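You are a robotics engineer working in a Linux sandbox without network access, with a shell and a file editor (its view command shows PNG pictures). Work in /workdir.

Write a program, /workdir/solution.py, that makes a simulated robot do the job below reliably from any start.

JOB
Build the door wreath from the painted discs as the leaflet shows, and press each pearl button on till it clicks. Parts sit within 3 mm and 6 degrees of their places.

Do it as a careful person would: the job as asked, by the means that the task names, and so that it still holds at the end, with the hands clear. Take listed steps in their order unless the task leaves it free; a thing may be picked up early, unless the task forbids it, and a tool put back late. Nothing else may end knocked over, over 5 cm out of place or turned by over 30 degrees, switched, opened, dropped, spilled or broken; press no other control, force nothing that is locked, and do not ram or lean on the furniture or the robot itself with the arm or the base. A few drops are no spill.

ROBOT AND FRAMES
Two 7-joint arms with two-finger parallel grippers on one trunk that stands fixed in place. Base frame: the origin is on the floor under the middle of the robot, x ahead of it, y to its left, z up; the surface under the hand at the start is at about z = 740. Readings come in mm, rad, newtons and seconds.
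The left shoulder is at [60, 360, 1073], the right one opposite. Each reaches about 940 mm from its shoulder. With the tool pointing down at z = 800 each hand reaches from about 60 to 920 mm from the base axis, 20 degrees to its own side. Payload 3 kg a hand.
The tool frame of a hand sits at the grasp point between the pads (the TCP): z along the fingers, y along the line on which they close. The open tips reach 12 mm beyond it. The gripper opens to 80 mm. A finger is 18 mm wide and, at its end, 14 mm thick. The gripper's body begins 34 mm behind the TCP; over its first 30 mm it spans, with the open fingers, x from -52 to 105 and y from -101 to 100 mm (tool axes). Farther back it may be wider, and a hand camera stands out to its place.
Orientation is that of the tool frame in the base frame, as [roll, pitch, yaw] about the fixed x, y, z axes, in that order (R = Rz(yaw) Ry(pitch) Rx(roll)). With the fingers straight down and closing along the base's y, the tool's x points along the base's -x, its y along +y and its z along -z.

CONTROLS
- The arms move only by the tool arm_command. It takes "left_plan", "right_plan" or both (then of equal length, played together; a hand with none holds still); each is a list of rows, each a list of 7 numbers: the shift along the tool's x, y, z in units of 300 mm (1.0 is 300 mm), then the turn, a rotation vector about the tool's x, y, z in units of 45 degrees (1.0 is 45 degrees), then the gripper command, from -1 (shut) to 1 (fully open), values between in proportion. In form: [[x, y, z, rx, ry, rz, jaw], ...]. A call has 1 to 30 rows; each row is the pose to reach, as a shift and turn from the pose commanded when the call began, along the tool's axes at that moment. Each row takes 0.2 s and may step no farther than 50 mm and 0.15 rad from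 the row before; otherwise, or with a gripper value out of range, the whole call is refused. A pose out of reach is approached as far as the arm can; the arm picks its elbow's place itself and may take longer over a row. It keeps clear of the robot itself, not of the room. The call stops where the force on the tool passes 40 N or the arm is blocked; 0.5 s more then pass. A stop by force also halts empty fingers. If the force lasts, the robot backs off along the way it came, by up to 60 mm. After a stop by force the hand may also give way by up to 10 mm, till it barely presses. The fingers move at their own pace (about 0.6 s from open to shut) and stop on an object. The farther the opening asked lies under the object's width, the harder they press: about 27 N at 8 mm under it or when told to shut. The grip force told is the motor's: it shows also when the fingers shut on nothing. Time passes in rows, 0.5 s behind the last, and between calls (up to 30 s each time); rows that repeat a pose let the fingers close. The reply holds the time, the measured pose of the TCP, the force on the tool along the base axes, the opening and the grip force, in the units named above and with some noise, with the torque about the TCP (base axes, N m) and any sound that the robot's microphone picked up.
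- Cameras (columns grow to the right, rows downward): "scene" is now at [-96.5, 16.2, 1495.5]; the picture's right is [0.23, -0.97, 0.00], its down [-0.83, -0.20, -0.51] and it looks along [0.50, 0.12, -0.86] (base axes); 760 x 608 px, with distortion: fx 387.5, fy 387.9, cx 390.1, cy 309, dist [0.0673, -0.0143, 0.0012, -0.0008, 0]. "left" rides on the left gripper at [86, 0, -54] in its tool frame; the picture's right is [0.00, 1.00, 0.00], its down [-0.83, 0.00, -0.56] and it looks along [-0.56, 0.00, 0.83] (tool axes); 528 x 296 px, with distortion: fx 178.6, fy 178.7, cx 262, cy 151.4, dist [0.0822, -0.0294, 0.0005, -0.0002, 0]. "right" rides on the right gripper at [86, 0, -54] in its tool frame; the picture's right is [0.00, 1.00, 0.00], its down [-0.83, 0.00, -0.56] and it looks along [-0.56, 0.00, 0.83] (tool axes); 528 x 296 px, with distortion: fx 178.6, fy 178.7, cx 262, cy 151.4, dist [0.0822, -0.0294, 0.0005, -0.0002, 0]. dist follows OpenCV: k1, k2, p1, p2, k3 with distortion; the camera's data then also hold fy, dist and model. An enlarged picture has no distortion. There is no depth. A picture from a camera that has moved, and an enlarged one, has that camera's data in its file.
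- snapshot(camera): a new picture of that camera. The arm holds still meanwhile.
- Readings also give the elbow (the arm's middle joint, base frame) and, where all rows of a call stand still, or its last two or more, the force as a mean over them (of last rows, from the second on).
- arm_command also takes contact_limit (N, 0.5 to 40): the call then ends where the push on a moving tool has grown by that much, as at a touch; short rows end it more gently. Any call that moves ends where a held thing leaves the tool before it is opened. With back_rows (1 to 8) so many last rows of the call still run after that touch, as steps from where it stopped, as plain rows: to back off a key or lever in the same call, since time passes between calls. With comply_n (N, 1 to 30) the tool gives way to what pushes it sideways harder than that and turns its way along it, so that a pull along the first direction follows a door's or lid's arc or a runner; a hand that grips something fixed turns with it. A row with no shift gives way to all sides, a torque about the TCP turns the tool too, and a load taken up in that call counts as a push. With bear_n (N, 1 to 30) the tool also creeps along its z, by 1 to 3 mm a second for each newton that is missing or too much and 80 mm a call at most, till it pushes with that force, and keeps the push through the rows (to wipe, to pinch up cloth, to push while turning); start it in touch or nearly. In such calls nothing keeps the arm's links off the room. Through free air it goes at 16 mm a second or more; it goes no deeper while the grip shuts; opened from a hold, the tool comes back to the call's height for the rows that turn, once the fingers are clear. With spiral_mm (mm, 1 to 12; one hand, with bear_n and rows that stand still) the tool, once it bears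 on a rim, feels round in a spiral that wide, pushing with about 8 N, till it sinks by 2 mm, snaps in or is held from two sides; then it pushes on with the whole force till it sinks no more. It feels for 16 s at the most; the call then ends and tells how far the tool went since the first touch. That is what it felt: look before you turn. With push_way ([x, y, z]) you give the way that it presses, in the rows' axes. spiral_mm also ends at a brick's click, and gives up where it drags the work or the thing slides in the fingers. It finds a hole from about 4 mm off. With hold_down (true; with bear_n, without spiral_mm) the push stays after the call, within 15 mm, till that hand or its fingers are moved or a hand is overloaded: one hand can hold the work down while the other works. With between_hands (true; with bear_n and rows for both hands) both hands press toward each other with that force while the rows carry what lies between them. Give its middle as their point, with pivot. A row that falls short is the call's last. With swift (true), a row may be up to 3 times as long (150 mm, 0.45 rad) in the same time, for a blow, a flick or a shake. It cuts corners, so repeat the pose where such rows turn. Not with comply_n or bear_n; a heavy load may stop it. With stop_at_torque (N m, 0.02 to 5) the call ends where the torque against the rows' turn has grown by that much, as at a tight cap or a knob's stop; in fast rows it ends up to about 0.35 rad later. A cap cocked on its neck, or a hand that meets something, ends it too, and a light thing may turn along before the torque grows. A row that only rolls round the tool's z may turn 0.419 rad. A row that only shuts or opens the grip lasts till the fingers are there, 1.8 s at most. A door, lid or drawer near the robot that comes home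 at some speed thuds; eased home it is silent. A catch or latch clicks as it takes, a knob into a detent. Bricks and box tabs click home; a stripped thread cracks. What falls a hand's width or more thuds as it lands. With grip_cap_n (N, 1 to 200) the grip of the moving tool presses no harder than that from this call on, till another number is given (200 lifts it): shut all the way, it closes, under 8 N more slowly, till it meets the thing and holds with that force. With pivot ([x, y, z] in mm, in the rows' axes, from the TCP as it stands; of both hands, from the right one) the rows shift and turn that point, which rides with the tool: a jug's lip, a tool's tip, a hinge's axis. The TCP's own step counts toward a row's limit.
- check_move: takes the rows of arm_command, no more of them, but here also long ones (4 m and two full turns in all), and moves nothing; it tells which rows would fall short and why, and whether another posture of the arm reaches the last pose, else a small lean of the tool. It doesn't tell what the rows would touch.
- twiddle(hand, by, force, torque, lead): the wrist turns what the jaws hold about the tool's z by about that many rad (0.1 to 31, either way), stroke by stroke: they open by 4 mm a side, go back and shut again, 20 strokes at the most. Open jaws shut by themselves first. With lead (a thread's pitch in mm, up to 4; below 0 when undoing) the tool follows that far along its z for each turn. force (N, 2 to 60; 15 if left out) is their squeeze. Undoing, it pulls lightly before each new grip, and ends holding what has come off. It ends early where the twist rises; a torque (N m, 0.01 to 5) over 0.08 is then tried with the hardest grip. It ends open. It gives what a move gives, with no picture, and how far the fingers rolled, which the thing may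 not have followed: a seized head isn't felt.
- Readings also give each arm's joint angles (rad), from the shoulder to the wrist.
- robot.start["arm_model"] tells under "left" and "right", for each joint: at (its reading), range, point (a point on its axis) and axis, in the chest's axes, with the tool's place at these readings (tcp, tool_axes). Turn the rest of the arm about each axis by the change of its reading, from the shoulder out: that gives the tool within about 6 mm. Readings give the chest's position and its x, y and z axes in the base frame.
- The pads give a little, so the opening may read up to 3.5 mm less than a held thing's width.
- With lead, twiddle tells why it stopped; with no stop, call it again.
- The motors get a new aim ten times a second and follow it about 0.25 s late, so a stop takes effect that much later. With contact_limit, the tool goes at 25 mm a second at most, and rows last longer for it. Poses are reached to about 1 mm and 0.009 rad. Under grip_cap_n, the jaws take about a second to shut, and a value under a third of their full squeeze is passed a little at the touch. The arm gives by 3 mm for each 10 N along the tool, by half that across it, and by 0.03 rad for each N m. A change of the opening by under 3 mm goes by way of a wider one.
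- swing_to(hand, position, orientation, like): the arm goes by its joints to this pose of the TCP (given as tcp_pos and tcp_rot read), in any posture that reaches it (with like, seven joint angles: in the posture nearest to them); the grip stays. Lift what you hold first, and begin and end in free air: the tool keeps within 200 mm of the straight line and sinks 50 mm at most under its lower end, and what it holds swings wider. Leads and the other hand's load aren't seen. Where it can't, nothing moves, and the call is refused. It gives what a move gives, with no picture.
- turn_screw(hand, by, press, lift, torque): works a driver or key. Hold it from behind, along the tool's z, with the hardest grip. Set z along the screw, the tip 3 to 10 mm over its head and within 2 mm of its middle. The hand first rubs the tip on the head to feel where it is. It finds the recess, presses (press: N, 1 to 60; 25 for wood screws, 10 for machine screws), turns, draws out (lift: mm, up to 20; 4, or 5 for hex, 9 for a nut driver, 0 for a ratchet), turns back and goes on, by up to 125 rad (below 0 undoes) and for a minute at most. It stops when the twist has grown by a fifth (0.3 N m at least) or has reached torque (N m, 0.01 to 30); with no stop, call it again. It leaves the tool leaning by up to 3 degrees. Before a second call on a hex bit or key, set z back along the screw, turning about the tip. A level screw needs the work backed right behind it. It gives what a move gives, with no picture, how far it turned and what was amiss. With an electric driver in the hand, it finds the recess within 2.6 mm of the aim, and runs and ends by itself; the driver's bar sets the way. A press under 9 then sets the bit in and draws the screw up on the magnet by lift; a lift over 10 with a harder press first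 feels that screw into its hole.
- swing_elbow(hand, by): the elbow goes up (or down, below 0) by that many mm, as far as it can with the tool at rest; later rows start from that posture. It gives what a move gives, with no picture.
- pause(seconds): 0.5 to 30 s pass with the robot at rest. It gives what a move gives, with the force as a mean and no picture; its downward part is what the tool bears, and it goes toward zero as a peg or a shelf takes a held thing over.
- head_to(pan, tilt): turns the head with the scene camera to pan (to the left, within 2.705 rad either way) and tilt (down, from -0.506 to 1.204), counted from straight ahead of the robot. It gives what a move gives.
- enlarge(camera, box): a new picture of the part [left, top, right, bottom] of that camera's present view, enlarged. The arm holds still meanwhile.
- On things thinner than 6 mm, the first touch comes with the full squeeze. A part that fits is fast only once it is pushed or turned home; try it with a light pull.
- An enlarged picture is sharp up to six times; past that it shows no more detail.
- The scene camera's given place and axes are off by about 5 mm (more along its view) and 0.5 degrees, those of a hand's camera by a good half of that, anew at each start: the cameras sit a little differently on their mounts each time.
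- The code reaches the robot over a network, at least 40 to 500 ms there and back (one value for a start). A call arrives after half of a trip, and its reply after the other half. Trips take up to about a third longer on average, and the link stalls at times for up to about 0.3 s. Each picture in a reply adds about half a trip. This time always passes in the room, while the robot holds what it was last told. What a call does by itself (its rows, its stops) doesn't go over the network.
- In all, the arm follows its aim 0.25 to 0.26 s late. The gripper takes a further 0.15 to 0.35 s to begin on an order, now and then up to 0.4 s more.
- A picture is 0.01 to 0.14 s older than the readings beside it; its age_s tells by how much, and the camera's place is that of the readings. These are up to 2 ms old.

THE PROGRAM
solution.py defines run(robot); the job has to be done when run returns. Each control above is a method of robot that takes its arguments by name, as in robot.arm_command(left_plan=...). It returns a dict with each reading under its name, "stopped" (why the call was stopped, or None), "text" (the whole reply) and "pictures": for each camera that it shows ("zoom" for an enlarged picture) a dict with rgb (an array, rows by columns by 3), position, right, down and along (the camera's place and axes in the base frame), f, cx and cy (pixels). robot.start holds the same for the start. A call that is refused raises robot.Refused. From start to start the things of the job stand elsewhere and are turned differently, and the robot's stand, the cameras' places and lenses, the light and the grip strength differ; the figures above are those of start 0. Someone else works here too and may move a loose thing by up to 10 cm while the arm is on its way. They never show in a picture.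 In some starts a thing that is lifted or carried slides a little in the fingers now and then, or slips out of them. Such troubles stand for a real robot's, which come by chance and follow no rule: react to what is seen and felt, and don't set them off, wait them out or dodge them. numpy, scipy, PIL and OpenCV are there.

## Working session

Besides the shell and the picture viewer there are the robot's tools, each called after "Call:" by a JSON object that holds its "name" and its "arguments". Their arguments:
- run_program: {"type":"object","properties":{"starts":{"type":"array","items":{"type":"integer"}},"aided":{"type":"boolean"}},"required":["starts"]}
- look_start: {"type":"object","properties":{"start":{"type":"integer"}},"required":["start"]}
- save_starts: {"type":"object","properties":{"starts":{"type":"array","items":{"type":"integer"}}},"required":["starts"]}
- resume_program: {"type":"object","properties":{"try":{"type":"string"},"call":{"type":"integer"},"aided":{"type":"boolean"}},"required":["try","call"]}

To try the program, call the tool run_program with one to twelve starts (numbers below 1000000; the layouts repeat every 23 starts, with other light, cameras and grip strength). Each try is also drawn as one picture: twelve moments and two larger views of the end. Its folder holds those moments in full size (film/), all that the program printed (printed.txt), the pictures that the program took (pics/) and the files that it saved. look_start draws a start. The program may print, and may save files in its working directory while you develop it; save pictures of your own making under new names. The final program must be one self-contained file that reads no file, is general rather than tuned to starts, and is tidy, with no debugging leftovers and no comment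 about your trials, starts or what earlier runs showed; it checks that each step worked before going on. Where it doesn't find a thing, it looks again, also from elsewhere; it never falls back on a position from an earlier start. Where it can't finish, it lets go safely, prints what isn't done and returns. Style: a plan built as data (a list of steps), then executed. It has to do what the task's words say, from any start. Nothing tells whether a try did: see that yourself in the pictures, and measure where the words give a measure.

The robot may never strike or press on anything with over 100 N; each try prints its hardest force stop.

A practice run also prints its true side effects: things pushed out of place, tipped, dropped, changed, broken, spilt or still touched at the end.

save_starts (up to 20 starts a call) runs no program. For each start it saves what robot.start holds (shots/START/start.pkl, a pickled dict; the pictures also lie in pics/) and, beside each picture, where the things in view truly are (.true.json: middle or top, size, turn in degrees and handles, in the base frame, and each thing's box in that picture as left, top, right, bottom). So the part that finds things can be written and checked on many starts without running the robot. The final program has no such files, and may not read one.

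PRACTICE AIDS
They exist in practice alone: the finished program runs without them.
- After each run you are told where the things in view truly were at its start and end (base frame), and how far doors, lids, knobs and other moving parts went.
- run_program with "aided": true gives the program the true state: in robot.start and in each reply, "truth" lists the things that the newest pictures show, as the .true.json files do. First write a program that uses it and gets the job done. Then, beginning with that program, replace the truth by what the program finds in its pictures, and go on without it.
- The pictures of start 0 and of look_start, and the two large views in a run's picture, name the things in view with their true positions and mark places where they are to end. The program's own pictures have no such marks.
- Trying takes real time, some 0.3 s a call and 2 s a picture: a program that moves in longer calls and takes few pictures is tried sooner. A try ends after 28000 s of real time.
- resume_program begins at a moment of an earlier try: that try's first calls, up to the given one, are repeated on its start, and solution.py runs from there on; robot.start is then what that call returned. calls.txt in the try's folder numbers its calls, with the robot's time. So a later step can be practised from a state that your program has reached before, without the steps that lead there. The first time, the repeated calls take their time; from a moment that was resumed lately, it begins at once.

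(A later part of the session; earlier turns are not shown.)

```bash
cd /workdir && cat src/e_hands.py
```

```text
# ------------------------------------------------------------------------------------ hands

CAMERA = np.array([86.2, 0, -54])
FINGERTIP = 12.3
FINGER_BOXES = np.array([[(-10, -0.7, -11), (10, 15, 12)], [(-12, 6, -40), (12, 27, -9)]])
FINGER_BALLS = np.array([*product((-8, 0, 8), (1, 7, 13), [FINGERTIP - 1], [1]),
                         *product((-7, 7), (2, 12), (4, -5), [2.5]), (0, 13, -16, 10), (0, 17, -28, 11)])
BODY_BALLS = np.array([*product((-17, 17), np.linspace(-93, 93, 15), [-44.5], [12]),
                       *product([0], np.linspace(-84, 84, 11), [-54.5], [22]),
                       *product([0], np.linspace(-72, 72, 5), [-88], [36]),
                       *product([-48], (-13, 0, 13), (-50, -66, -82), [7]),
                       (91, 0, -68, 23), (60, 0, -84, 12), (0, 62, -135, 40), (0, -78, -120, 22),
                       *product([0], [0], (-135, -175, -215, -255), [50])])
UPPER_ARM, FOREARM, WRIST_OFFSET, TOOL_LENGTH = 326.6, 392.8, 88.0, 207.0
RESTS = np.array([(360, 120, 20), (370, 60, 20), (380, 0, 20)])  # ahead of, outside and over the shoulder
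SAFE_HEIGHT = TABLE_HEIGHT + 95  # the hands cross the table no lower than this


def hand_balls(opening):
    """Balls (x, y, z, radius) in the tool frame that together cover the gripper."""
    finger = FINGER_BALLS + [0, opening / 2, 0, 0]
    return np.vstack([finger, finger * [1, -1, 1, 1], BODY_BALLS])


def lowest_point(tools, opening):
    balls = hand_balls(opening)
    return (placed(tools, balls[:, :3])[..., 2] - balls[:, 3]).min(-1)


class Arm:
    """The joints of one arm."""

    def __init__(self, start, name):
        model = start["arm_model"][name]
        self.zero, self.ranges = np.array(model["at"]), np.array(model["range"])
        self.points, self.axes = np.add(model["point"], start["chest position"]), unit(np.array(model["axis"]))
        self.tool = shift(np.add(model["tcp"], start["chest position"]))
        self.tool[:3, :3] = np.transpose(model["tool_axes"])

    def chain(self, joints):
        """The tool pose, and the Jacobian in metres and radians."""
        links = shift(self.points) @ turn(self.axes, np.degrees(joints - self.zero)) @ shift(-self.points)
        links = np.array(list(accumulate(links, np.matmul)))
        points, axes = placed(links, self.points[:, None])[:, 0], dot(links[:, :3, :3], self.axes[:, None])
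        tool = links[-1] @ self.tool
        return tool, np.c_[np.cross(axes, spot(tool) - points) / 1000, axes].T

    def toward(self, joints, goal, shares=(0.35, 0.5, 1)):
        """The joints after the least motion that takes the tool to a pose nearby, as the robot moves."""
        for share in shares:
            tool, jacobian = self.chain(joints)
            error = np.r_[(spot(goal) - spot(tool)) / 1000, rotation_vector(goal @ inv(tool))]
            joints = joints + share * jacobian.T @ np.linalg.solve(jacobian @ jacobian.T + 1e-5 * np.eye(6), error)
        return joints

    def eased(self, joints):
        """The joints a step nearer to elbow up, wrist unrolled and off the limits; the tool stays."""
        tool, jacobian = self.chain(joints)
        idle = np.linalg.svd(jacobian)[2][-1]
        rolls = np.array([0, 0, 1.5, 0, 1, 0, 0])
        excess = joints - np.clip(joints, *(self.ranges + [0.2, -0.2]).T)
        slope, bend = idle @ (rolls * joints + 20 * excess), idle ** 2 @ (rolls + 20 * (excess != 0))
        return self.toward(joints - idle * np.clip(slope / (bend + 0.1), -0.25, 0.25), tool, [1])

    def can_follow(self, joints, poses):
        """Whether the arm gets through the poses within its limits and without flipping its wrist."""
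        least, most = min(self.leeway(joints) - 0.02, 0.03), max(abs(joints[4]) + 0.1, 1.4)
        for pose in poses:
            joints = self.eased(self.toward(joints, pose))
            if self.leeway(joints) < least or abs(joints[4]) > most:
                return False
        return True

    def leeway(self, joints):
        """How far the joints are from the nearest limit."""
        return min((joints - self.ranges[:, 0]).min(), (self.ranges[:, 1] - joints).min())


class Hand(Camera):
    """One arm with its gripper and camera."""

    def __init__(self, robot, name, world):
        super().__init__(robot, name)
        self.world = world
        self.arm = Arm(robot.start, name)
        self.shoulder = self.arm.points[0]
        self.twist_range = np.sort(np.degrees(self.arm.ranges[6]) * -(self.arm.axes[6] @ self.arm.tool[:3, 2]))
        self.lens = inv(self.tool_pose(robot.start)) @ self.placement  # the camera in the tool frame
        self.lens[:3, 3] = CAMERA
        self.biases = []  # of the camera's given place against the tool's readings
        self.read(robot.start)
        self.aim = self.pose  # the pose that is commanded; rows count from it
        self.rest = self.joints  # a plain posture to return to
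        self.jaw = self.opening  # the opening that is asked for
        self.held = None  # the part in the fingers, with its pose in the tool frame
        self.mishaps = []  # tool poses at which something went wrong
        self.clicked = False  # a click was heard since the hand took its last part

    def tool_pose(self, reply):
        pose = shift(reply[self.name + "_tcp_pos"])
        pose[:3, :3] = Rotation.from_euler("xyz", reply[self.name + "_tcp_rot"]).as_matrix()
        return pose

    def read(self, reply):
        self.pose = self.tool_pose(reply)
        self.placement = self.pose @ self.lens
        self.opening = reply[self.name + "_gripper_width"]
        self.joints = np.array(reply[self.name + "_joint angles"])
        return reply

    def enlarge(self, corner, size):
        view = super().enlarge(corner, size)
        self.biases.append(spot(view.given) - spot(self.placement))
        self.placement = view.given = shift(-np.median(self.biases, axis=0)) @ view.given
        self.pose = view.tool = view.given @ inv(self.lens)
        return view

    def posture(self, tools):
        """With the elbow up: the wrists, elbows and last joint angles, and how far within reach."""
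        fingers = tools[..., :3, 2]
        bend = spot(tools) - TOOL_LENGTH * fingers
        forearm = away = unit((bend - self.shoulder) * [1, 1, 0])
        for _ in range(4):
            outward = forearm + 0.6 * away
            outward = unit(outward - dot(outward, fingers)[..., None] * fingers)
            wrist = bend - WRIST_OFFSET * outward
            reach = norm(wrist - self.shoulder, axis=-1, keepdims=True)
            ahead = (wrist - self.shoulder) / reach
            side = unit(np.cross(Z, ahead))
            run = np.minimum((reach ** 2 + UPPER_ARM ** 2 - FOREARM ** 2) / (2 * reach), UPPER_ARM)
            elbow = self.shoulder + run * ahead + np.sqrt(abs(UPPER_ARM ** 2 - run ** 2)) * np.cross(ahead, side)
            forearm = unit(wrist - elbow)
            forearm = unit(forearm + 0.215 * np.cross(side, forearm))
        middle = self.twist_range.mean()
        twist = np.degrees(np.arctan2(-dot(outward, tools[..., :3, 1]), -dot(outward, tools[..., :3, 0])))
        twist = (twist - middle + 180) % 360 - 180 + middle
        sideways = unit(np.cross(fingers, away))
        flexion = dot(forearm, np.cross(sideways, fingers)) - 0.3 * abs(dot(forearm, sideways))
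        spare = np.min([(708 - reach[..., 0]) / 40, (reach[..., 0] - 240) / 60, (flexion + 0.05) / 0.4,
                        (np.ptp(self.twist_range) / 2 - 14 - abs(twist - middle)) / 20], axis=0)
        return wrist, elbow, twist, spare

    def reaches(self, tools):
        return self.posture(tools)[3] > 0

    def clearance(self, tools, solids, opening=None, loaded=False):
        """How far hand and arm stay from the solids at each tool pose, up to 15 mm."""
        balls = [hand_balls(self.opening if opening is None else opening)]
        if loaded and self.held:
            kind = self.held.kind
            rim = placed(self.held.pose, polar(kind.span, np.arange(0, 360, 15)))
            balls += [np.c_[rim, np.full(len(rim), 4)], [[*self.held.middle, np.hypot(kind.radius, kind.height / 2)]]]
        balls = np.vstack(balls)
        wrist, elbow = self.posture(tools)[:2]
        arm = np.stack([wrist + (elbow - wrist) * share for share in (0, 0.25, 0.5, 0.75, 1)], -2)
        gaps = distance(solids, np.concatenate([placed(tools, balls[:, :3]), arm], -2), 95)
        return np.minimum((gaps - np.r_[balls[:, 3], [80] * 5]).min(-1), 15)

    def coordinates(self, tools):
        """Tool poses as position, twist and lean. The twist is the yaw as the wrist has to turn it."""
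        fingers = tools[..., :3, 2]
        lean = unit(np.cross(-Z, fingers)) * angle_between(-Z, fingers)[..., None]
        twist = heading(-(turn(lean, -1) @ tools)[..., :3, 0]) - heading(spot(tools) - self.shoulder)
        twist = twist + 360 * np.round((self.posture(tools)[2] - twist) / 360)
        return np.concatenate([spot(tools), twist[..., None], lean[..., :2]], -1)

    def poses(self, keys):
        """The tool poses that have these coordinates."""
        yaws = keys[..., 3] + heading(keys[..., :3] - self.shoulder)
        return shift(keys[..., :3]) @ turn(keys[..., 4:] @ np.eye(2, 3), 1) @ fingers_down(yaws)

    def effort(self, tools, start=None):
        """Roughly the seconds that it takes to get to each pose, and more for an awkward one."""
        change = self.coordinates(tools) - self.coordinates(self.pose if start is None else start)
        cost = np.maximum(norm(change[..., :3], axis=-1) / 200, norm(change[..., 3:], axis=-1) / 37)
        for mishap in self.mishaps:
            near = norm(spot(tools) - spot(mishap), axis=-1) < 40
            cost += near * np.maximum(60 - turn_between(mishap, tools), 0) / 6
        return cost + 2 * np.maximum(1 - self.posture(tools)[3], 0)

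    def interpolate(self, keys, step, degrees=7.5):
        """Tool poses along straight legs between coordinates, without the first."""
        rows = []
        for start, end in zip(keys, keys[1:]):
            shares = np.linspace(0, 1, 25)
            fine = self.poses(start + np.outer(shares, end - start))
            run = np.r_[0, np.cumsum(np.maximum(norm(np.diff(spot(fine), axis=0), axis=1) / step,
                                                turn_between(fine[:-1], fine[1:]) / degrees))]
            marks = np.linspace(0, run[-1], int(np.ceil(run[-1] - 1e-3)) + 1)[1:]
            rows += list(start + np.outer(np.interp(marks, run, shares), end - start))
        return self.poses(np.array(rows or keys[-1:]))

    def route(self, goal, detours=True):
        """Poses that lead to the goal: up, across as low as is safe, and down. None if there are none."""
        start, end = self.coordinates(self.aim), self.coordinates(goal)
        solids, hubs, least_spare = self.world.solids(), [None], min(0, self.posture(self.aim)[3] - 0.1)
        if detours:
            places = placed(self.world.table, grid((-120, 0, 100), np.arange(-450, 451, 100)))
            lengths = norm((places - start[:3])[:, :2], axis=1) + norm((places - end[:3])[:, :2], axis=1)
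            roomy = [self.shoulder + polar(470, heading(key[:3] - self.shoulder)) for key in (end, start)]
            hubs += [end, start, *roomy, *places[np.argsort(lengths)[:10]]]
        lowest = max(min(start[2], end[2]), SAFE_HEIGHT)
        heights = [lowest] + [h for h in TABLE_HEIGHT + np.array([120, 160, 230, 330]) if h > lowest + 5]
        options = [(hub, height) for hub in hubs for height in heights]
        ranks = [rank * 25 + height for rank in range(len(hubs)) for height in heights]
        for hub, height in (options[k] for k in np.argsort(ranks, kind="stable")):
            up, over = start.copy(), end.copy()
            up[2], over[2] = max(up[2], height), max(over[2], height)
            across = [up, over]
            if hub is not None:
                across[1:1] = [np.r_[hub[:2], max(up[2], over[2]), key[3], 0, 0] for key in (up, over)]
            path = np.concatenate([self.interpolate([up], 1), self.interpolate(across, 12, 5)])
            if self.posture(path)[3].min() < least_spare:
                continue
            gaps = self.clearance(path, solids, loaded=True)
            if gaps.min() > min(12, gaps[0] - 0.5, gaps[-1] - 0.5) and (gaps[5:-5] > 5).all():
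                path = self.interpolate([start, *across, end], 30 if self.held else 45)
                if self.arm.can_follow(self.joints, path):
                    return path
        return None

    def follow(self, poses, **options):
        """Move through the poses, 0.2 s each, and come to rest; the reply of the last call."""
        for first in range(0, len(poses), 27):
            part = poses[first:first + 27]
            fast = norm(spot(part[-1]) - spot(part[-2] if len(part) > 1 else self.aim)) > 8
            steps = inv(self.aim) @ np.array([*part, *[part[-1]] * (3 * fast)])
            rows = np.c_[spot(steps) / 300, rotation_vector(steps) / (np.pi / 4),
                         np.full(len(steps), np.clip(self.jaw / 40 - 1, -1, 1))]
            reply = self.read(self.robot.arm_command(**{self.name + "_plan": rows.tolist()}, **options))
            self.clicked |= "snap" in reply["text"]
            astray = norm(spot(self.pose) - spot(part[-1])) > 4 or turn_between(self.pose, part[-1]) > 2.5
            self.aim = blend(part[-1], self.pose, 1 if reply["stopped"] or astray else 0.25)
            if reply["stopped"]:
                break
        return reply

    def glide(self, goal, step=30, **options):
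        """Move straight to a pose nearby."""
        return self.follow(self.interpolate([self.coordinates(self.aim), self.coordinates(goal)], step), **options)

    def travel(self, goals):
        """Go round the obstacles to the first of the goals that has a way to it, if need be by way of a rest."""
        for rested in (False, True):
            if rested:
                self.recover()
            for detours, goal in product((False, True), goals):
                path = self.route(goal, detours)
                if path is not None:
                    return self.traverse(path)
        raise Setback(f"the {self.name} hand found no way")

    def traverse(self, path):
        """Follow a route, halting high up to mend the posture where the arm would drift out of it."""
        arm, goal = self.arm, path[-1]
        while len(path):
            drifting = planned = self.joints
            for count, pose in enumerate(path, 1):
                drifting, planned = arm.toward(drifting, pose), arm.eased(arm.toward(planned, pose))
                drift = norm(drifting - planned)
                strays = drift > 1 or (drift > 0.15 and arm.leeway(drifting) < min(0.12, arm.leeway(planned)))
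                if strays and pose[2, 3] > SAFE_HEIGHT - 1:
                    break
            stopped = self.follow(path[:count])["stopped"]
            if stopped or norm(spot(self.pose) - spot(pose)) > 12:
                self.mishaps.append(goal)
                raise Setback(f"the {self.name} hand did not arrive: {stopped or 'the arm fell short'}")
            if strays and pose[2, 3] > SAFE_HEIGHT - 1:
                self.swing(planned, self.aim)
            path = path[count:]

    def swing(self, joints, pose=None):
        """Change to another posture in small steps; if a pose is given, the tool keeps to it."""
        for like in np.linspace(self.joints, joints, int(norm(joints - self.joints) / 0.65) + 2)[1:]:
            tool = self.arm.chain(like)[0] if pose is None else pose
            angles = Rotation.from_matrix(tool[:3, :3]).as_euler("xyz")
            self.read(self.robot.swing_to(hand=self.name, position=spot(tool).tolist(),
                                          orientation=angles.tolist(), like=like.tolist()))
            self.aim = self.pose

    def recover(self):
        """Go up and, if that way is clear, by the joints to the posture of rest."""
        self.rise(max(TABLE_HEIGHT + 180 - self.aim[2, 3], 0), step=20)
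        tools = np.array([self.arm.chain(joints)[0] for joints in np.linspace(self.joints, self.rest, 40)])
        gaps = self.clearance(tools, self.world.solids(), loaded=True)
        if gaps.min() > min(14, gaps[0] - 0.5):
            self.swing(self.rest)

    def move(self, goal, step=30):
        """Move straight to a pose nearby, through free air."""
        if self.glide(goal, step)["stopped"]:
            raise Setback(f"the {self.name} hand was stopped")

    def touch(self, goal, newtons, step=3):
        """Move slowly toward a pose until something resists; how far is left to go."""
        way = unit(spot(goal) - spot(self.aim))
        self.glide(goal, step, contact_limit=newtons)
        return dot(spot(goal) - spot(self.pose), way)

    def set_jaw(self, opening):
        self.jaw = opening
        self.follow(np.array([self.aim]))

    def rise(self, height, step=10):
        self.move(shift(Z * height) @ self.aim, step)

    def release(self, height=35):
        """Open just enough to let go, and draw the fingers up."""
        self.held = None
        self.set_jaw(min(self.opening + 11, 80))
        self.rise(height)

    def withdraw(self):
        """Go up and back to before the shoulder, while nothing is known of the bench."""
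        start, end = self.coordinates(self.aim), self.coordinates(shift(self.shoulder + RESTS[-1]) @ fingers_down())
        self.follow(self.interpolate([start, np.r_[start[:2], max(start[2], end[2]), start[3:]], end], 45))
        self.rest = self.joints

    def park(self):
        """Go to rest, high and with the elbow up: out of the way of the other hand and the scene camera."""
        rests = shift(self.shoulder + RESTS * [1, np.sign(self.shoulder[1]), 1]) @ fingers_down()
        rests = rests[self.clearance(rests, self.world.solids()) > 10]
        if not (norm(spot(rests[:1]) - spot(self.pose), axis=1) < 10).any():
            self.travel(rests)
            plain = self.joints
            for _ in range(8):
                plain = self.arm.eased(plain)
            if norm(plain - self.joints) > 0.15:
                self.swing(plain, self.aim)

    def vantages(self, point, distance_wanted, slant, aim=(34, 0), unlike=(), but=None):
        """Tool poses from which the camera sees the point, best first.

        Slant is the wanted angle of the line of sight from the vertical; aim is that line's angle
        from the fingers and to the side. Lines near those in unlike are avoided.
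        """
        yaw = heading(-self.pose[:3, 0])
        yaws, pitches, ranges = np.array(list(product(
            yaw + np.arange(0, 360, 15), (-20, -10, 0, 10, 20, 30), (1, 1.3, 1.7)))).T
        tools = fingers_down(yaws, pitches)
        sights = placed(tools, spot(turn(Y, -aim[0]) @ turn(X, aim[1]) @ shift(Z))[None])[:, 0]
        eyes = point - sights * (ranges * distance_wanted)[:, None]
        tools = shift(eyes) @ tools @ shift(-CAMERA)
        spare = self.posture(tools)[3]
        cost = self.effort(tools) + abs(angle_between(sights, -Z) - slant) / 8 + 8 * (ranges - 1)
        for eye in unlike:
            cost += np.maximum(45 - angle_between(eye - point, -sights), 0) / 5
        order = [k for k in np.argsort(cost) if spare[k] > 0 and tools[k, 2, 3] > TABLE_HEIGHT + 65]
        if not order:
            return tools[:0]
        tools, eyes, cost = tools[order], eyes[order], cost[order]
        lines = point + (eyes - point)[:, None] * np.geomspace(0.1, 0.9, 14)[:, None]
        cost += np.maximum(10 - distance(self.world.obstacles(but), lines, 10).min(1), 0) / 2
        order = np.argsort(cost)
        return tools[order][self.clearance(tools[order], self.world.solids(), loaded=True) > 10]

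    def look(self, point, span, distance_wanted=140, slant=35, **options):
        """Move the camera to where it sees the point well, and take a picture."""
        self.travel(self.vantages(point, distance_wanted, slant, **options)[:12])
        return self.photograph(point, span)

    def calibrate(self, part):
        """Find how the camera really sits on the hand, from looks at a disc from all sides."""
        shape, slack = part.kind.shape, (FREE, FREE, FREE, 5, 5, FREE)
        views, seen, pose = [], [], part.pose
        for distance_wanted, slant, aim in ((220, 5, (30, 0)), (140, 35, (34, 0)), (150, 52, (34, 0)),
                                            (190, 35, (10, 28)), (190, 35, (10, -28)), (140, 25, (34, 0))):
            views.append(self.look(spot(pose), 140 if views else 210, distance_wanted, slant, aim=aim,
                                   unlike=[view.eye for view in views], but=part))
            found, fit = locate(shape, views[-1:], [pose], 16 if seen else 40, 2, slack)
            if fit < 0.5:
                raise Setback(f"the {self.name} camera lost sight of the {part.kind.name}")
            seen.append(spot(found))
            pose = found if len(seen) == 1 else pose
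        system = np.vstack([np.c_[np.eye(3), -view.camera[:3, :3]] for view in views] + [np.eye(3, 6, 3) / 5])
        solution = np.linalg.lstsq(system, np.r_[np.ravel(seen), 0, 0, 0], rcond=None)[0]
        self.mount = self.mount @ shift(solution[3:])
        pose = shift(solution[:3] - spot(pose)) @ pose
        pose = refine(shape, pose, views, (3, 3, 2, 2, 1.5, 1, 1, 0.7), slack, calibrate=self)
        for drop in pose[2, 3] - TABLE_HEIGHT - np.array([0, BOARD_TOP]):
            if abs(drop) < 4 and tilt(pose) < 1.5:
                self.mount = self.mount @ shift(drop * self.lens[2, :3])
                pose = refine(shape, shift(-Z * drop) @ pose, views, (2, 1.5, 1, 1, 0.7),
                              (FREE, FREE, FIXED, 5, 5, FREE), calibrate=self)
        if np.median([agreement(shape, pose, [view], 0.4) for view in views]) < 0.6:
            self.mount = np.eye(4)
            raise Setback(f"the {self.name} camera's looks at the {part.kind.name} disagree")
        part.pose = pose
```

```bash
cd /workdir && cat src/f_finding.py src/g_survey.py
```

```text
# ---------------------------------------------------------------------------------- finding


def flat_leans(kind):
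    """The leans and their bearings in which a part can rest on a flat surface."""
    if kind.span:
        return [(0, 0)]
    lying = [(90, bearing) for bearing in range(0, 180 if kind.reversible else 360, 12)]
    return [(0, 0)] + lying + ([] if kind.reversible else [(180, 0)])


def propped_leans(kind):
    """The leans and their bearings in which a part may be propped up by something."""
    if kind.span:
        return list(product([14 if kind.keyed else 7], range(0, 360, 60)))
    return list(product((20, 40, 65) if kind.reversible else (20, 40, 65, 115, 140), range(0, 360, 30)))


def resting_poses(kind, leans, point, eye, level):
    """The poses of a part that is seen from the eye at the point and rests on a surface at the level."""
    leans, bearings, yaws = np.array([(*lean, yaw) for lean in leans
                                      for yaw in (range(0, 360, 12) if kind.keyed else [0])]).T
    turns = turn(polar(1, bearings + 90), leans) @ turn(Z, yaws) @ shift(-Z * kind.height / 2)
    sight = (eye - point) / (eye - point)[2]
    return shift(point + np.outer(level - kind.lowest(turns) - point[2], sight)) @ turns


def locate_part(kind, views, guesses, radius, slack):
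    """The best pose of a part and its fit. A pearl's ends look much alike, so its hole counts extra."""
    step, options = 2 if kind.span else 1, []
    hole_shows = (dot(guesses[:, :3, 2], views[-1].eye - spot(guesses)) < 0) & (kind is PEARL)
    for group in filter(len, (guesses[hole_shows], guesses[~hole_shows])):
        pose, fit = locate(kind.shape, views, group, radius, step, slack, keep=5)
        hole = max(agreement(PEARL_HOLE, pose, [view]) for view in views) if kind is PEARL else 0
        options.append((pose, fit + 0.6 * max(hole - 0.5, 0)))
    return max(options, key=lambda option: option[1])


def hues(rgb):
    """Redness and blueness: the logarithms of red and of blue over green."""
    return np.log((rgb[..., 0] + 8) / (rgb[..., 1] + 8)), np.log((rgb[..., 2] + 8) / (rgb[..., 1] + 8))


PETAL_HUES = {RED: (0.9, -0.14), PINK: (0.31, 0.12), VIOLET: (0.22, 0.38),
              WHITE: (-0.01, -0.04), BLUE: (-0.33, 0.21), YELLOW: (0.1, -0.62)}


def petal_misfit(kind, hue):
    """How far a hue is from that of a disc's petals, which may look paler or stronger."""
    wanted = np.array(PETAL_HUES[kind])
    return norm(hue - wanted * np.clip(hue @ wanted / (wanted @ wanted), 0.7, 1.3))


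def coloured(kind, red, blue):
    """Whether hues suit the paint of a small part."""
    return {SHORT: (red > 0.12) & (red < 0.55) & (blue < -0.08) & (blue > -0.5),
            TALL: (red < -0.18) & (blue < -0.12),
            PEARL: (abs(red) < 0.2) & (blue > -0.35) & (blue < 0.12),
            BOW: (red > 0.55) & (blue > -0.2) & (blue < 0.25),
            BUTTERFLY: (red > 0.25) & (blue < -0.55)}[kind]


class Overhead:
    """A view redrawn as seen from straight above, on a grid of cells just over the table."""

    def __init__(self, view, centre, half, cell, slant=55):
        self.cell = cell
        xs, ys = (np.arange(-h, h, cell) + c for c, h in zip(centre, half))
        self.points = np.stack(np.broadcast_arrays(xs[:, None], ys, TABLE_HEIGHT + 13), -1)
        self.rgb = sample(cv2.GaussianBlur(view.rgb, (0, 0), 0.6), view.project(self.points))
        self.seen = view.shows(self.points) & (angle_between(view.eye - self.points, Z) < slant)
        self.red, self.blue = hues(self.rgb)
        grey = self.seen & (abs(self.red) < 0.2) & (abs(self.blue) < 0.2) & (self.rgb[..., 1] > 70)
        if grey.any():
            view.source.cast = np.array([np.median(self.red[grey]) + 0.03, np.median(self.blue[grey])])
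        self.red, self.blue = self.red - view.source.cast[0], self.blue - view.source.cast[1]
        self.light = np.log(self.rgb.max(-1) + 8)

    def mean(self, image, inner, outer):
        """The image's mean over a ring round each cell."""
        marks = np.arange(-(outer // self.cell), outer // self.cell + 1) * self.cell
        radii = np.hypot(marks[:, None], marks)
        ring = ((radii >= inner) & (radii <= outer)).astype(np.float32)
        return cv2.filter2D(image.astype(np.float32), -1, ring / ring.sum())

    def peaks(self, response, least, apart):
        """The strongest places of a response, with their strengths."""
        response = np.where(self.seen, response, 0).astype(np.float32)
        found = []
        while response.max() > least and len(found) < 12:
            cell = np.unravel_index(response.argmax(), response.shape)
            found.append((self.points[cell], response[cell]))
            cv2.circle(response, (int(cell[1]), int(cell[0])), int(apart / self.cell), 0, -1)
        return found

    def rings(self):
        green = coloured(TALL, self.red, self.blue) & self.seen
        return self.peaks(self.mean(green, RING_INNER + 5, RING_OUTER - 5) - self.mean(green, 0, RING_INNER - 15)
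                          - self.mean(green, RING_OUTER + 10, RING_OUTER + 25), 0.3, 200)

    def discs(self):
        """Places that have a disc's black rim round them."""
        rim = self.mean(self.light, 53, 59)
        return self.peaks(np.minimum(self.mean(self.light, 20, 45), self.mean(self.light, 63, 70)) - rim, 0.3, 70)

    def blobs(self, kind):
        """Places with a patch of the kind's colour and size."""
        if kind is PEARL:
            pale = np.log(self.rgb[..., 2] + 8)
            soft, step = self.mean(pale, 0, 3), 13 / self.cell
            around = [np.roll(soft, np.round(offset[:2]).astype(int), (0, 1))
                      for offset in polar(step, np.arange(0, 360, 30))]
            rise = self.mean(pale, 0, 5) - np.sort(around, axis=0)[-3]
            return self.peaks(rise * (self.mean(coloured(kind, self.red, self.blue), 0, 5) > 0.6), 0.04, 15)
        paint = coloured(kind, self.red, self.blue) & self.seen
        if kind.span:
            return self.peaks(self.mean(paint, 0, 38) - self.mean(paint, 48, 56), 0.06, 70)
        if kind is SHORT:
            paint &= self.light < self.mean(self.light, 16, 35) - 0.15
        return self.peaks(self.mean(paint, 0, 11) - 0.7 * self.mean(paint, 22, 28), 0.3, 20)


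GOOD_FIT, FAIR_FIT, POOR_FIT = 0.55, 0.47, 0.42
SEAT_GAP = 2.5
TILES = grid([70], (400, 0, -400))  # of the scene camera's pictures, on the table
STATIONS = grid((-90, 170), (450, 150, -150, -450))  # where the hands look for hidden parts


class Surveyor:
    """Finds the things on the bench and keeps the world up to date."""

    def __init__(self, robot, world):
        self.world = world
        self.head = Head(robot)
        self.hands = [Hand(robot, name, world) for name in ("left", "right")]
        self.calibrated = False
        self.mirages = []  # places where a close look showed no part

    def use(self, hand):
        """The hand, with the other one out of its way."""
        for other in self.hands:
            if other is not hand:
                other.park()
        return hand

    def nearest_hand(self, point):
        return min(self.hands, key=lambda hand: norm(hand.shoulder - point))

    def survey(self):
        """Find the fixtures and the loose parts afresh."""
        if self.world.table is None:
            self.find_bench()
        if not self.calibrated:
            self.calibrate()
        known = [part.middle for part in self.world.parts]
        self.scan_from_above(KINDS)
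        lost = [point for point in known if all(norm(part.middle - point) > 15 for part in self.world.parts)]
        for station in [*lost[:3], *placed(self.world.table, STATIONS)]:
            if not any(self.world.missing(kind) for kind in KINDS):
                return
            hand = self.use(self.nearest_hand(station))
            goals = hand.vantages(station, 300, 15, aim=(22, 0))[:12]
            if len(goals):
                hand.travel(goals)
                self.scan(hand.photograph(station, 400), station, KINDS)
        self.mirages.clear()

    def find_bench(self):
        """Look about for the ring, and take the table and the leaflet from there."""
        for hand in self.hands:
            hand.withdraw()
        for target in polar(550, np.array([15, -30, 60, -75]), TABLE_HEIGHT):
            if self.find_ring(self.head.face(target), target):
                ring = spot(self.world.wreath.pose)
                self.world.table = self.fixture(TABLE, self.head.face(ring), shift(ring))
                self.world.leaflet = self.world.table @ shift(X * LEAFLET_AHEAD)
                self.world.boards = list(self.world.table @ shift(BOARD_PLACES))
                return
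        raise Setback("the ring is not to be seen")

    def find_ring(self, view, centre):
        """Whether the ring is found, wherever it lies in the view."""
        wreath = self.world.wreath
        overhead = Overhead(view, centre, (450, 750), 4, 75)
        places = [point for point, _ in overhead.rings()[:3]]
        if wreath.pose is not None:
            places.insert(0, spot(wreath.pose))
        for place in places:
            near = view.source.photograph(place, 520)
            guesses = shift((*place[:2], TABLE_HEIGHT)) @ turn(Z, np.arange(0, 360, 4))
            pose, fit = locate(wreath.shape(), [near], guesses, 120 if wreath.mounted() else 32, 4, ON_TABLE)
            if fit > GOOD_FIT:
                wreath.pose = pose
                return True
        return False

    @staticmethod
    def fixture(shape, view, usual, known=None):
        """The pose of a fixture near its usual place; where the view shows too little of it, the known one."""
        pose, fit = locate(shape, [view], usual @ turn(Z, np.arange(-12, 13, 2)), 130, 4, ON_TABLE)
        if fit < 0.33 and known is None:
            raise Setback("the table does not look as expected")
        return known if fit < 0.33 else pose

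    def scan_from_above(self, kinds):
        """Find the fixtures, and parts of the kinds, with the scene camera."""
        world, head = self.world, self.head
        whole = self.find_wreath()
        world.table = self.fixture(TABLE, whole, world.table, world.table)
        world.leaflet = self.fixture(LEAFLET, whole, world.table @ shift(X * LEAFLET_AHEAD), world.leaflet)
        centres = placed(world.table, TILES)
        tiles = [head.photograph(centre, 600) for centre in centres]
        world.boards = [self.fixture(BOARD, tile, world.table @ shift(place), board)
                        for tile, place, board in zip(tiles[::2], BOARD_PLACES, world.boards)]
        world.parts = []
        for tile, centre in zip(tiles, centres):
            self.scan(tile, centre, kinds)
        return tiles

    def calibrate(self):
        """Calibrate each hand's camera on a disc, and the scene camera on both of these discs."""
        self.head.mount = np.eye(4)
        tiles = self.scan_from_above(DISCS)
        discs, seen = [], []
        for hand in self.hands:
            handy = np.array([520, 0.75 * hand.shoulder[1] + 0.6 * self.world.table[1, 3], TABLE_HEIGHT])
            choices = [part for part in self.world.parts if part not in discs]
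            if not choices:
                raise Setback("too few discs are to be seen")
            discs.append(min(choices, key=lambda part: norm(part.middle - handy) + 20 * tilt(part.pose)
                             + 300 * self.doubted(part.middle)))
            seen.append(discs[-1].middle)
            try:
                self.use(hand).calibrate(discs[-1])
            except Setback:
                self.mirages.append(seen[-1])
                raise
        self.head.align(np.array(seen), np.array([part.middle for part in discs]))
        both = Shape(2.5, [placed(part.pose, solid) for part in discs for solid in part.kind.shape.solids])
        refine(both, np.eye(4), tiles, (4, 3, 2, 1, 1), [FIXED] * 6, calibrate=self.head)
        if min(agreement(part.kind.shape, part.pose, tiles, 1) for part in discs) < GOOD_FIT:
            raise Setback("the cameras disagree about the discs")
        self.calibrated, self.world.doubt, self.mirages = True, 3.0, []

    def doubted(self, point):
        return sum(norm((point - mirage)[:2]) < 15 for mirage in self.mirages)

    def scan(self, view, centre, kinds):
        """Add the parts of the kinds that the view hints at and an enlarged picture bears out."""
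        world, overhead = self.world, Overhead(view, centre, (300, 300), 1.5, 55 if view.tool is not None else 70)
        wanted = [kind for kind in DISCS if kind in kinds and world.missing(kind)]
        if wanted:
            found = list(self.sightings(view, overhead.discs(), wanted[0]))
            misfits = [[petal_misfit(kind, self.petal_hue(part, near)) for kind in wanted] for part, near in found]
            for row, column in zip(*linear_sum_assignment(np.reshape(misfits, (-1, len(wanted))))):
                if misfits[row][column] < 0.2:
                    world.parts.append(Part(wanted[column], found[row][0].pose, found[row][0].fit))
        for kind in (BOW, BUTTERFLY, TALL, SHORT, PEARL):
            if kind in kinds and (world.loose(kind) or world.missing(kind)):
                for part, _ in self.sightings(view, overhead.blobs(kind), kind):
                    world.parts.append(part)
                    if world.missing(kind) < 0:
                        world.parts.remove(min(world.loose(kind), key=lambda other: other.fit))

    def sightings(self, view, hints, kind):
        """The new parts of the kind at the hinted places, each with its enlarged picture."""
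        world = self.world
        for point, _ in hints:
            if not world.on_table(point[None])[0] or world.hidden(point, view.eye):
                continue
            near = view.source.photograph(point, 2.4 * kind.extent + 30)
            part = self.examine(kind, [near], point, 8 + kind.span / 4)
            known = any(norm((part.middle - other.middle)[:2]) < 14 for other in world.loose(kind))
            if part.fit > FAIR_FIT and not known and not (self.calibrated and self.doubted(part.middle)):
                yield part, near

    @staticmethod
    def petal_hue(part, view):
        """The hue of a disc's petals, from the sectors that show their dark rim."""
        petals, rim = (np.array([view.colours(placed(part.pose, circle(radius, 1))) for radius in radii])
                       for radii in (range(22, 46, 3), (56, 57, 58)))
        contrast = petals.max(-1).mean(0) / (rim.max(-1).mean(0) + 8)
        shown = contrast >= min(1.4, np.median(contrast[contrast >= np.median(contrast)]))
        return np.median(hues(petals[:, shown].reshape(-1, 3)), axis=1) - view.source.cast

    def examine(self, kind, views, point, radius, but=None):
        """The part of the kind that best explains the views near the point."""
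        world, eye = self.world, views[-1].eye
        levels, options = world.levels(point, but), []
        for level in levels:
            guesses = resting_poses(kind, flat_leans(kind), point, eye, level)
            pose, fit = locate_part(kind, views, guesses, radius, LEVEL)
            drop = kind.lowest(pose) - level
            pose = refine(kind.shape, shift(-Z * drop) @ pose, views, (2.5, 1.5, 1, 0.7), ON_TABLE)
            odd = abs(drop) > 2.5 or not world.bears(Part(kind, pose), level, but)
            options.append((fit - 0.12 * odd, Part(kind, pose, fit)))
        guesses = np.concatenate([resting_poses(kind, propped_leans(kind), point, eye, level) for level in levels])
        pose, fit = locate_part(kind, views, guesses, radius, LOOSE)
        options.append((fit - (0.07 if kind.span or views[-1].tool is not None else 0.13), Part(kind, pose, fit)))
        part = max(options, key=lambda option: option[0])[1]
        if kind.reversible and tilt(part.pose) > 90:
            part.pose = part.pose @ shift(Z * kind.height) @ turn(X, 180)
        return part

    def measure(self, hand, part):
        """Look at a part from close by, until two looks agree on how it lies."""
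        kind, seen, views, eyes = part.kind, part.middle, [], []
        for _ in range(4):
            view = hand.look(part.middle, 2.2 * kind.extent + 35, unlike=eyes, but=part)
            eyes.append(view.eye)
            found = self.examine(kind, views[-1:] + [view], part.middle, 14, but=part)
            if kind in DISCS and min(DISCS, key=lambda disc: petal_misfit(disc, self.petal_hue(found, view))) is not kind:
                found.fit = 0
            if found.fit > POOR_FIT:
                as_before = max(tilt(found.pose), tilt(part.pose)) < 1 and norm(found.middle - part.middle) < 3
                part.pose, part.fit = found.pose, found.fit
                if found.fit > GOOD_FIT and (views or as_before):
                    part.measured = True
                    return
                views.append(view)
            elif views:
                views.clear()
            elif len(eyes) > 1:
                break
        self.world.parts.remove(part)
        self.mirages.append(seen)
        raise Setback(f"the {kind.name} is not where it was seen")

    @staticmethod
    def confirm(hand, part):
        """Check, from just over a part, that it is still there, and trim its place."""
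        view = hand.photograph(part.middle, 2.2 * part.kind.extent + 20)
        slack = (FREE, FREE, 0.05, FIXED, FIXED, FREE if part.kind.keyed else FIXED)
        pose, fit = locate(part.kind.shape, [view], [part.pose], 4, 1, slack)
        if fit < POOR_FIT:
            raise Setback(f"the {part.kind.name} has moved")
        part.pose = pose

    @staticmethod
    def check_grip(hand):
        """See how the held part really sits between the fingers."""
        part, kind = hand.held, hand.held.kind
        view = hand.photograph(placed(hand.pose, part.middle[None])[0], 1.3 * kind.extent + 30)
        closing = hand.pose[:3, 1]
        down = unit(closing * closing[2] - Z)
        axes, spin = np.column_stack([np.cross(down, closing), down, closing]), FREE if kind.keyed else 0.5
        slid = shift(np.outer((0, 2, 4, 7), down)) @ hand.pose @ part.pose
        pose, fit = locate(kind.shape, [view], slid, 0, 1, (0.35, 3, 0.3, 0.5, spin, 1.5), axes)
        swung = shift(part.middle) @ turn(Y, np.array([0, -5, 5, -10, 10, -20, 20, -35, 35])) @ shift(-part.middle)
        other, other_fit = locate(kind.shape, [view], hand.pose @ swung @ part.pose, 8, 1, (1, 1, 0.3, 0.5, spin, 5), axes)
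        if max(fit, other_fit) < POOR_FIT:
            raise Setback(f"the {kind.name} sits badly in the fingers")
        part.pose = inv(hand.pose) @ (other if other_fit > fit + 0.08 else pose)

    def check_peg(self, hand, peg):
        """Measure the peg with the camera of the hand that is about to use it; whether it is there."""
        wreath = self.world.wreath
        if peg.square:
            self.track_wreath(hand)
        view = hand.photograph((wreath.tip(peg) + spot(wreath.seat(peg))) / 2, 60)
        slack = (FREE, FREE, FIXED, FIXED, FIXED, FIXED)
        pose, fit = locate(wreath.peg_shape(peg), [view], [wreath.pose], 6, 0.7, slack)
        if fit > POOR_FIT:
            wreath.pose = pose
        return fit > POOR_FIT

    def seat_gap(self, hand, kind, peg):
        """How far over the peg's seat a part of the kind sits, or None; a doubt needs a second look."""
        wreath, eyes, gaps = self.world.wreath, [], []
        for _ in range(3):
            if eyes or norm(spot(hand.pose) - wreath.tip(peg)) > 80:
                hand.travel(hand.vantages(wreath.tip(peg), 140, 35, unlike=eyes)[:12])
            self.track_wreath(hand)
            seat = wreath.seat(peg)
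            view = hand.photograph(spot(seat) + Z * kind.height / 2, 2.2 * kind.extent + 35)
            eyes.append(view.eye)
            slack = (0.5, 0.5, FREE, 1, 1, FREE if kind.keyed else FIXED)
            pose, fit = locate(kind.shape, [view], shift(np.outer((0, 2, 4, 7, 11), Z)) @ seat, 1, 1, slack)
            offset = spot(pose) - spot(seat)
            if fit > POOR_FIT and norm(offset[:2]) < 2.5 and turn_between(seat, pose) < 5:
                gaps.append(offset[2])
                if abs(gaps[-1]) < SEAT_GAP or len(gaps) > 1:
                    return gaps[-1]
        return None

    def track_wreath(self, hand):
        """Follow small shifts and turns of the wreath, in a wide picture from where the hand is."""
        wreath = self.world.wreath
        view = hand.enlarge(np.zeros(2), hand.frame)
        guesses = wreath.pose @ turn(Z, np.arange(-4, 5))
        pose, fit = locate(wreath.shape(), [view], guesses, 9, 1.5, ON_TABLE, keep=3)
        if fit > POOR_FIT:
            wreath.pose = pose

    def find_wreath(self):
        """Look for the wreath with the scene camera, with both hands out of the way."""
        self.use(None)
        whole = self.head.enlarge(np.zeros(2), self.head.frame)
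        if not self.find_ring(whole, spot(self.world.table)):
            raise Setback("the ring is not to be seen")
        return whole
```

```bash
cd /workdir && cat src/h_planning.py
```

```text
# --------------------------------------------------------------------------------- planning

PAD_HALF, PAD_DEPTHS = 7.5, (-8, 11)  # the part of a pad that can be relied on
LEAST_GAP = 1.2
PLAYS = (5.5, 2.5, 1.5)  # between each open finger and the part; the wider the better
YAWS = turn(Z, np.arange(0, 360, 15))


@dataclass(eq=False)
class Grip:
    """A way for a hand to take a part."""
    hand: Hand
    hold: np.ndarray  # the part's pose in the tool frame
    width: float
    play: float
    cost: float
    cramped: bool = False  # the fingers may well hit something on the way
    direct: bool = False  # the part can go on its peg without being put down first
    slide: np.ndarray = None  # for a hold by the top edge alone: the shift to a roomier place


def standoff(tools, length):
    """Tool poses drawn back from a grip, as steeply as the pads let the part pass."""
    across = tools[..., :3, 1]
    return shift(unit(Z - across * across[..., 2:]) * length) @ tools


def grip_poses(part):
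    """Tool poses that would hold the part, with the widths and how poor each hold is."""
    kind, axis = part.kind, part.pose[:3, 2]
    across = unit(np.cross(Z, axis)) if 1 < tilt(part.pose) < 179 else Y
    closings = [(turn(axis, spin)[:3, :3] @ across, 2 * kind.radius) for spin in np.arange(0, 360, 7.5)]
    closings += [(side * axis, kind.height) for side in (1, -1) if not kind.span]
    line = np.outer(np.arange(kind.deck + 0.5, kind.height - kind.crown), Z)
    offsets = np.array(list(product((0, -4, 4), [0], (0, 4, 6.5, 8, 10, 12))), float)
    frames, widths = [], []
    for closing, width in closings:
        if abs(closing[2]) < 0.55:
            fingers = unit(closing * closing[2] - Z)
            frame = shift(placed(part.pose, line).mean(0) if width != kind.height else part.middle)
            frame[:3, :3] = np.column_stack([np.cross(closing, fingers), closing, fingers])
            frames.append(frame)
            widths.append(width)
    within = (turn(Y, np.arange(-35, 57, 7))[:, None] @ shift(-offsets)).reshape(-1, 4, 4)
    tools = (np.array(frames)[:, None] @ within).reshape(-1, 4, 4)
    widths = np.repeat(widths, len(within))
    x, _, z = placed(inv(tools) @ part.pose, line).T
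    touching = (abs(x) < PAD_HALF) & (z > PAD_DEPTHS[0]) & (z < PAD_DEPTHS[1])
    length = touching.sum(0)
    poorness = np.maximum(10 - length, 0) * 0.6 + abs((x * touching).sum(0)) / np.maximum(length, 1) * 0.4
    poorness += 6 * abs(tools[:, 2, 1]) + angle_between(tools[:, :3, 2], -Z) / 15
    return tools[length >= 5], widths[length >= 5], poorness[length >= 5]


def the_right_way_up(kind, hold):
    """The hold, with a reversible part's top toward the hand."""
    return hold @ shift(Z * kind.height) @ turn(X, 180) if kind.reversible and hold[2, 2] > 0 else hold


class Planner:
    """Chooses grips, and the tool poses at which a held part is mounted or put down."""

    def __init__(self, world, hands):
        self.world, self.hands = world, hands

    def grips(self, hand, part):
        """The grips that are within reach and clear of everything, best first."""
        world = self.world
        tools, widths, costs = grip_poses(part)
        usable = hand.reaches(tools) & hand.reaches(standoff(tools, 45))
        level = part.kind.lowest(part.pose)
        under = [floor for floor in world.floors() if floor[2] < level + 4] + part.prisms()[1:]
        around = [floor for floor in world.floors() if floor[2] >= level + 4] + world.obstacles(part)
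        grips, failed_here = [], any(norm(spot(mishap) - part.middle) < 22 for mishap in hand.mishaps)
        for width in set(widths[usable]):
            chosen = np.flatnonzero(usable & (widths == width))
            chosen = chosen[hand.clearance(tools[chosen], under, width + 5) > LEAST_GAP]
            room = hand.clearance(tools[chosen], around, width + 2 * PLAYS[-1])
            chosen, room = chosen[room > 0], room[room > 0]
            if not len(chosen):
                continue
            plays = np.full(len(chosen), PLAYS[-1])
            for play in PLAYS[-2::-1]:
                plays[hand.clearance(tools[chosen], under + around, width + 2 * play) > LEAST_GAP] = play
            total = (costs[chosen] + hand.effort(tools[chosen]) / 2 + np.maximum(8 - room, 0) * 0.7
                     + np.maximum(2 - room, 0) * 4 + 10 / plays - 10 / PLAYS[0])
            grips += [Grip(hand, inv(tool) @ part.pose, width, play, cost, failed_here or gap < 2.5)
                      for tool, play, cost, gap in zip(tools[chosen], plays, total, room)]
        return sorted(grips, key=lambda grip: grip.cost)

    def choose(self, part, peg, hands, mount=True):
        """The best grip for getting the part onto the peg, or nearer to that; None if there is none."""
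        kind, options = part.kind, []
        for hand in hands:
            distinct = {}
            for grip in self.grips(hand, part):
                hold = grip.hold[:3] if kind.keyed else grip.hold[:3, 2:]
                distinct.setdefault(tuple(np.round(hold, 1).ravel() + 0.0), grip)
            for rank, grip in enumerate(distinct.values()):
                held = Part(kind, the_right_way_up(kind, grip.hold))
                costs = self.mountings(hand, held, peg, part.pose @ inv(grip.hold))[1] if mount and rank < 200 else []
                grip.direct = len(costs) > 0
                grip.cost += costs[0] if grip.direct else 40 + min(self.landings(hand, held, grip.width)[1], default=np.inf)
                options.append(grip)
                if grip.direct and rank >= 12:
                    break
        best = self.cheapest(part, options)
        if (best is None or best.cramped) and not kind.span:
            return self.cheapest(part, [grip for hand in hands for grip in self.slides(hand, part)]) or best
        return best

    @staticmethod
    def cheapest(part, grips):
        """The best of the grips to which its hand has a way."""
        for grip in sorted(grips, key=lambda grip: grip.cost)[:12]:
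            if np.isfinite(grip.cost) and grip.hand.route(standoff(part.pose @ inv(grip.hold), 45)) is not None:
                return grip
        return None

    def slides(self, hand, part):
        """Holds, just over a board's height, by which a hemmed-in part can be slid to where there is more room."""
        kind, world, offsets = part.kind, self.world, polar(35, np.arange(0, 360, 15))
        rooms = self.room(part.middle + offsets[:, None] * np.linspace(0, 1, 8)[:, None], part) - kind.radius
        gains = (rooms[:, -1] - rooms[:, 0]) * (rooms.min(1) > min(rooms[0, 0], 3) - 0.5) * (rooms[0, 0] < 30)
        pitches = np.arange(-35, 36, 7)
        tools = fingers_down(0, pitches) @ shift(np.outer(6 * np.sign(pitches), X) - FINGERTIP * Z)
        tools = shift(np.outer(kind.lowest(part.pose) + BOARD_TOP + 1 - lowest_point(tools, 0), Z)) @ tools
        tools = shift(part.middle * [1, 1, 0]) @ (YAWS[:, None] @ tools).reshape(-1, 4, 4)
        tools = tools[hand.reaches(tools) & hand.reaches(standoff(tools, 45))]
        endwise = abs(tools[:, :3, 1] @ part.pose[:3, 2]).clip(0, 1)
        widths = endwise * kind.height + 2 * kind.radius * np.sqrt(1 - endwise ** 2)
        costs = hand.effort(tools) / 2 + angle_between(tools[:, :3, 2], -Z) / 8 + widths / 2
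        grips = []
        for offset, gain in zip(offsets[gains > 8], gains[gains > 8]):
            way = shift(np.outer((0, 0.5, 1), offset))[:, None] @ tools
            gaps = hand.clearance(way, world.obstacles(part), widths.max(initial=0) + 8).min(0)
            clear = (gaps > 2.5) & hand.reaches(way[-1]) & (hand.clearance(way, world.floors()).min(0) > 0.5)
            total = costs - gain / 3 - np.minimum(gaps, 8) + abs(tools[:, :3, 0] @ offset) / 10
            grips += [Grip(hand, inv(tools[k]) @ part.pose, widths[k], 4, total[k], slide=offset)
                      for k in np.flatnonzero(clear)]
        return grips

    def lookout(self, tools, kind, peg):
        """From tool poses at a seat, those from which the camera sees the peg past the held part."""
        level = self.world.wreath.level(peg)
        back = -unit(tools[..., :3, 0] * [1, 1, 0]) * (kind.span + 12)
        return shift(back + Z * (max(peg.top + 20, 84 if kind.span else 0) - level)) @ tools

    def mountings(self, hand, held, peg, start=None, looked=False):
        """The tool poses that seat the held part on the peg, best first, and their costs.

        Unless the hand has looked at the peg already, each needs a lookout too.
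        """
        kind, solids = held.kind, self.world.solids()
        tools = self.world.wreath.seat(peg) @ (YAWS[:1] if kind.keyed else YAWS) @ inv(held.pose)
        lean = angle_between(tools[0, :3, 2], -Z)
        if lean > 40:
            return tools[:0], []
        lookouts = shift(Z * 40) @ tools if looked else self.lookout(tools, kind, peg)
        reached = hand.reaches(tools) & hand.reaches(lookouts)
        if not reached.any():
            return tools[:0], []
        tools, lookouts = tools[reached], lookouts[reached]
        opening = 2 * kind.radius + 11
        seated, raised, looking = hand.clearance(np.stack([tools, shift(Z * 7) @ tools, lookouts]), solids, opening)
        costs = hand.effort(tools, start) / 2 + lean / 8 + np.maximum(8 - raised, 0) + np.maximum(1.2 - seated, 0) * 3
        order = [k for k in np.argsort(costs) if seated[k] > 0.3 and raised[k] > 3 and looking[k] > 8]
        return tools[order], costs[order]

    @staticmethod
    def landings(hand, held, width):
        """Tool poses that rest the held part on a floor at the origin, best first, and their costs.

        Best is a part that ends upright; next best is one that lies on its side.
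        """
        kind = held.kind
        tools = fingers_down(0, np.arange(-42, 64, 3))
        tools = shift(-placed(tools, held.middle[None])[:, 0] * [1, 1, 0]
                      - np.outer(kind.lowest(tools @ held.pose), Z)) @ tools
        leans = tilt(tools @ held.pose)
        costs = np.where(leans < kind.rights_itself - 6, 16 * leans / kind.rights_itself,
                         np.where(abs(leans - 90) < 25, 30 + abs(leans - 90) / 4, np.inf))
        costs += angle_between(tools[:, :3, 2], -Z) / 40
        clear = lowest_point(tools, width + 11) > LEAST_GAP - 0.7
        order = [k for k in np.argsort(costs) if clear[k] and np.isfinite(costs[k])]
        return tools[order], costs[order]

    def handy(self, hand, points):
        """Which points the hand reaches in a plain posture."""
        tools = shift(points + 20 * Z)[:, None] @ np.concatenate([YAWS[::3] @ fingers_down(0, pitch) for pitch in (0, 14)])
        return (hand.posture(tools)[3] > 0.3).any(1)

    def room(self, points, but=None):
        """How far the points are, sideways, from the obstacles and from the boards' edges."""
        gaps = [prism_gaps(solid, points)[0] for solid in self.world.obstacles(but)]
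        return np.min(gaps + [abs(prism_gaps(board, points)[0]) for board in self.world.floors()[1:]], axis=0)

    def free_places(self, kind, peg, near):
        """Roomy places on the floors, from where a hand can get to the peg, and their costs."""
        world = self.world
        points = placed(world.table, grid(np.arange(-140, 300, 15), np.arange(-540, 541, 15)))
        for board in world.floors()[1:]:
            points[prism_gaps(board, points)[0] < 0, 2] += BOARD_TOP
        room = np.minimum(self.room(points), norm((points - spot(world.wreath.pose))[:, :2], axis=1) - 170)
        points, room = points[room > kind.extent + 6], room[room > kind.extent + 6] - kind.extent
        useful = np.zeros(len(points), bool)
        for hand in self.hands:
            if self.handy(hand, world.wreath.tip(peg)[None])[0]:
                useful |= self.handy(hand, points)
        costs = np.maximum(35 - room, 0) / 3 + norm(points - near, axis=1) / 150 + 25 * ~useful
        return points, costs + 4 * ~world.on_table(points, 130)

    def put_downs(self, hand, peg):
        """Tool poses at which the held part can be put down, best first."""
        held, world = hand.held, self.world
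        landings, landing_costs = self.landings(hand, held, hand.opening)
        places, place_costs = self.free_places(held.kind, peg, spot(hand.pose))
        landings = (YAWS[:, None] @ landings).reshape(-1, 4, 4)
        costs = place_costs[:, None] + np.tile(landing_costs, len(YAWS))
        for batch in np.array_split(np.argsort(costs, axis=None)[:60000], 20):
            place, landing = np.unravel_index(batch, costs.shape)
            tools = shift(places[place]) @ landings[landing]
            clear = hand.reaches(tools) & hand.reaches(shift(Z * 70) @ tools)
            clear[clear] = hand.clearance(tools[clear], world.obstacles(), hand.opening + 11) > 6
            clear[clear] = hand.clearance(tools[clear], world.floors(), hand.opening + 11) > LEAST_GAP - 0.8
            if clear.any():
                return tools[clear][np.argsort(costs.flat[batch][clear] + hand.effort(tools[clear]) / 2)]
        return landings[:0]
```

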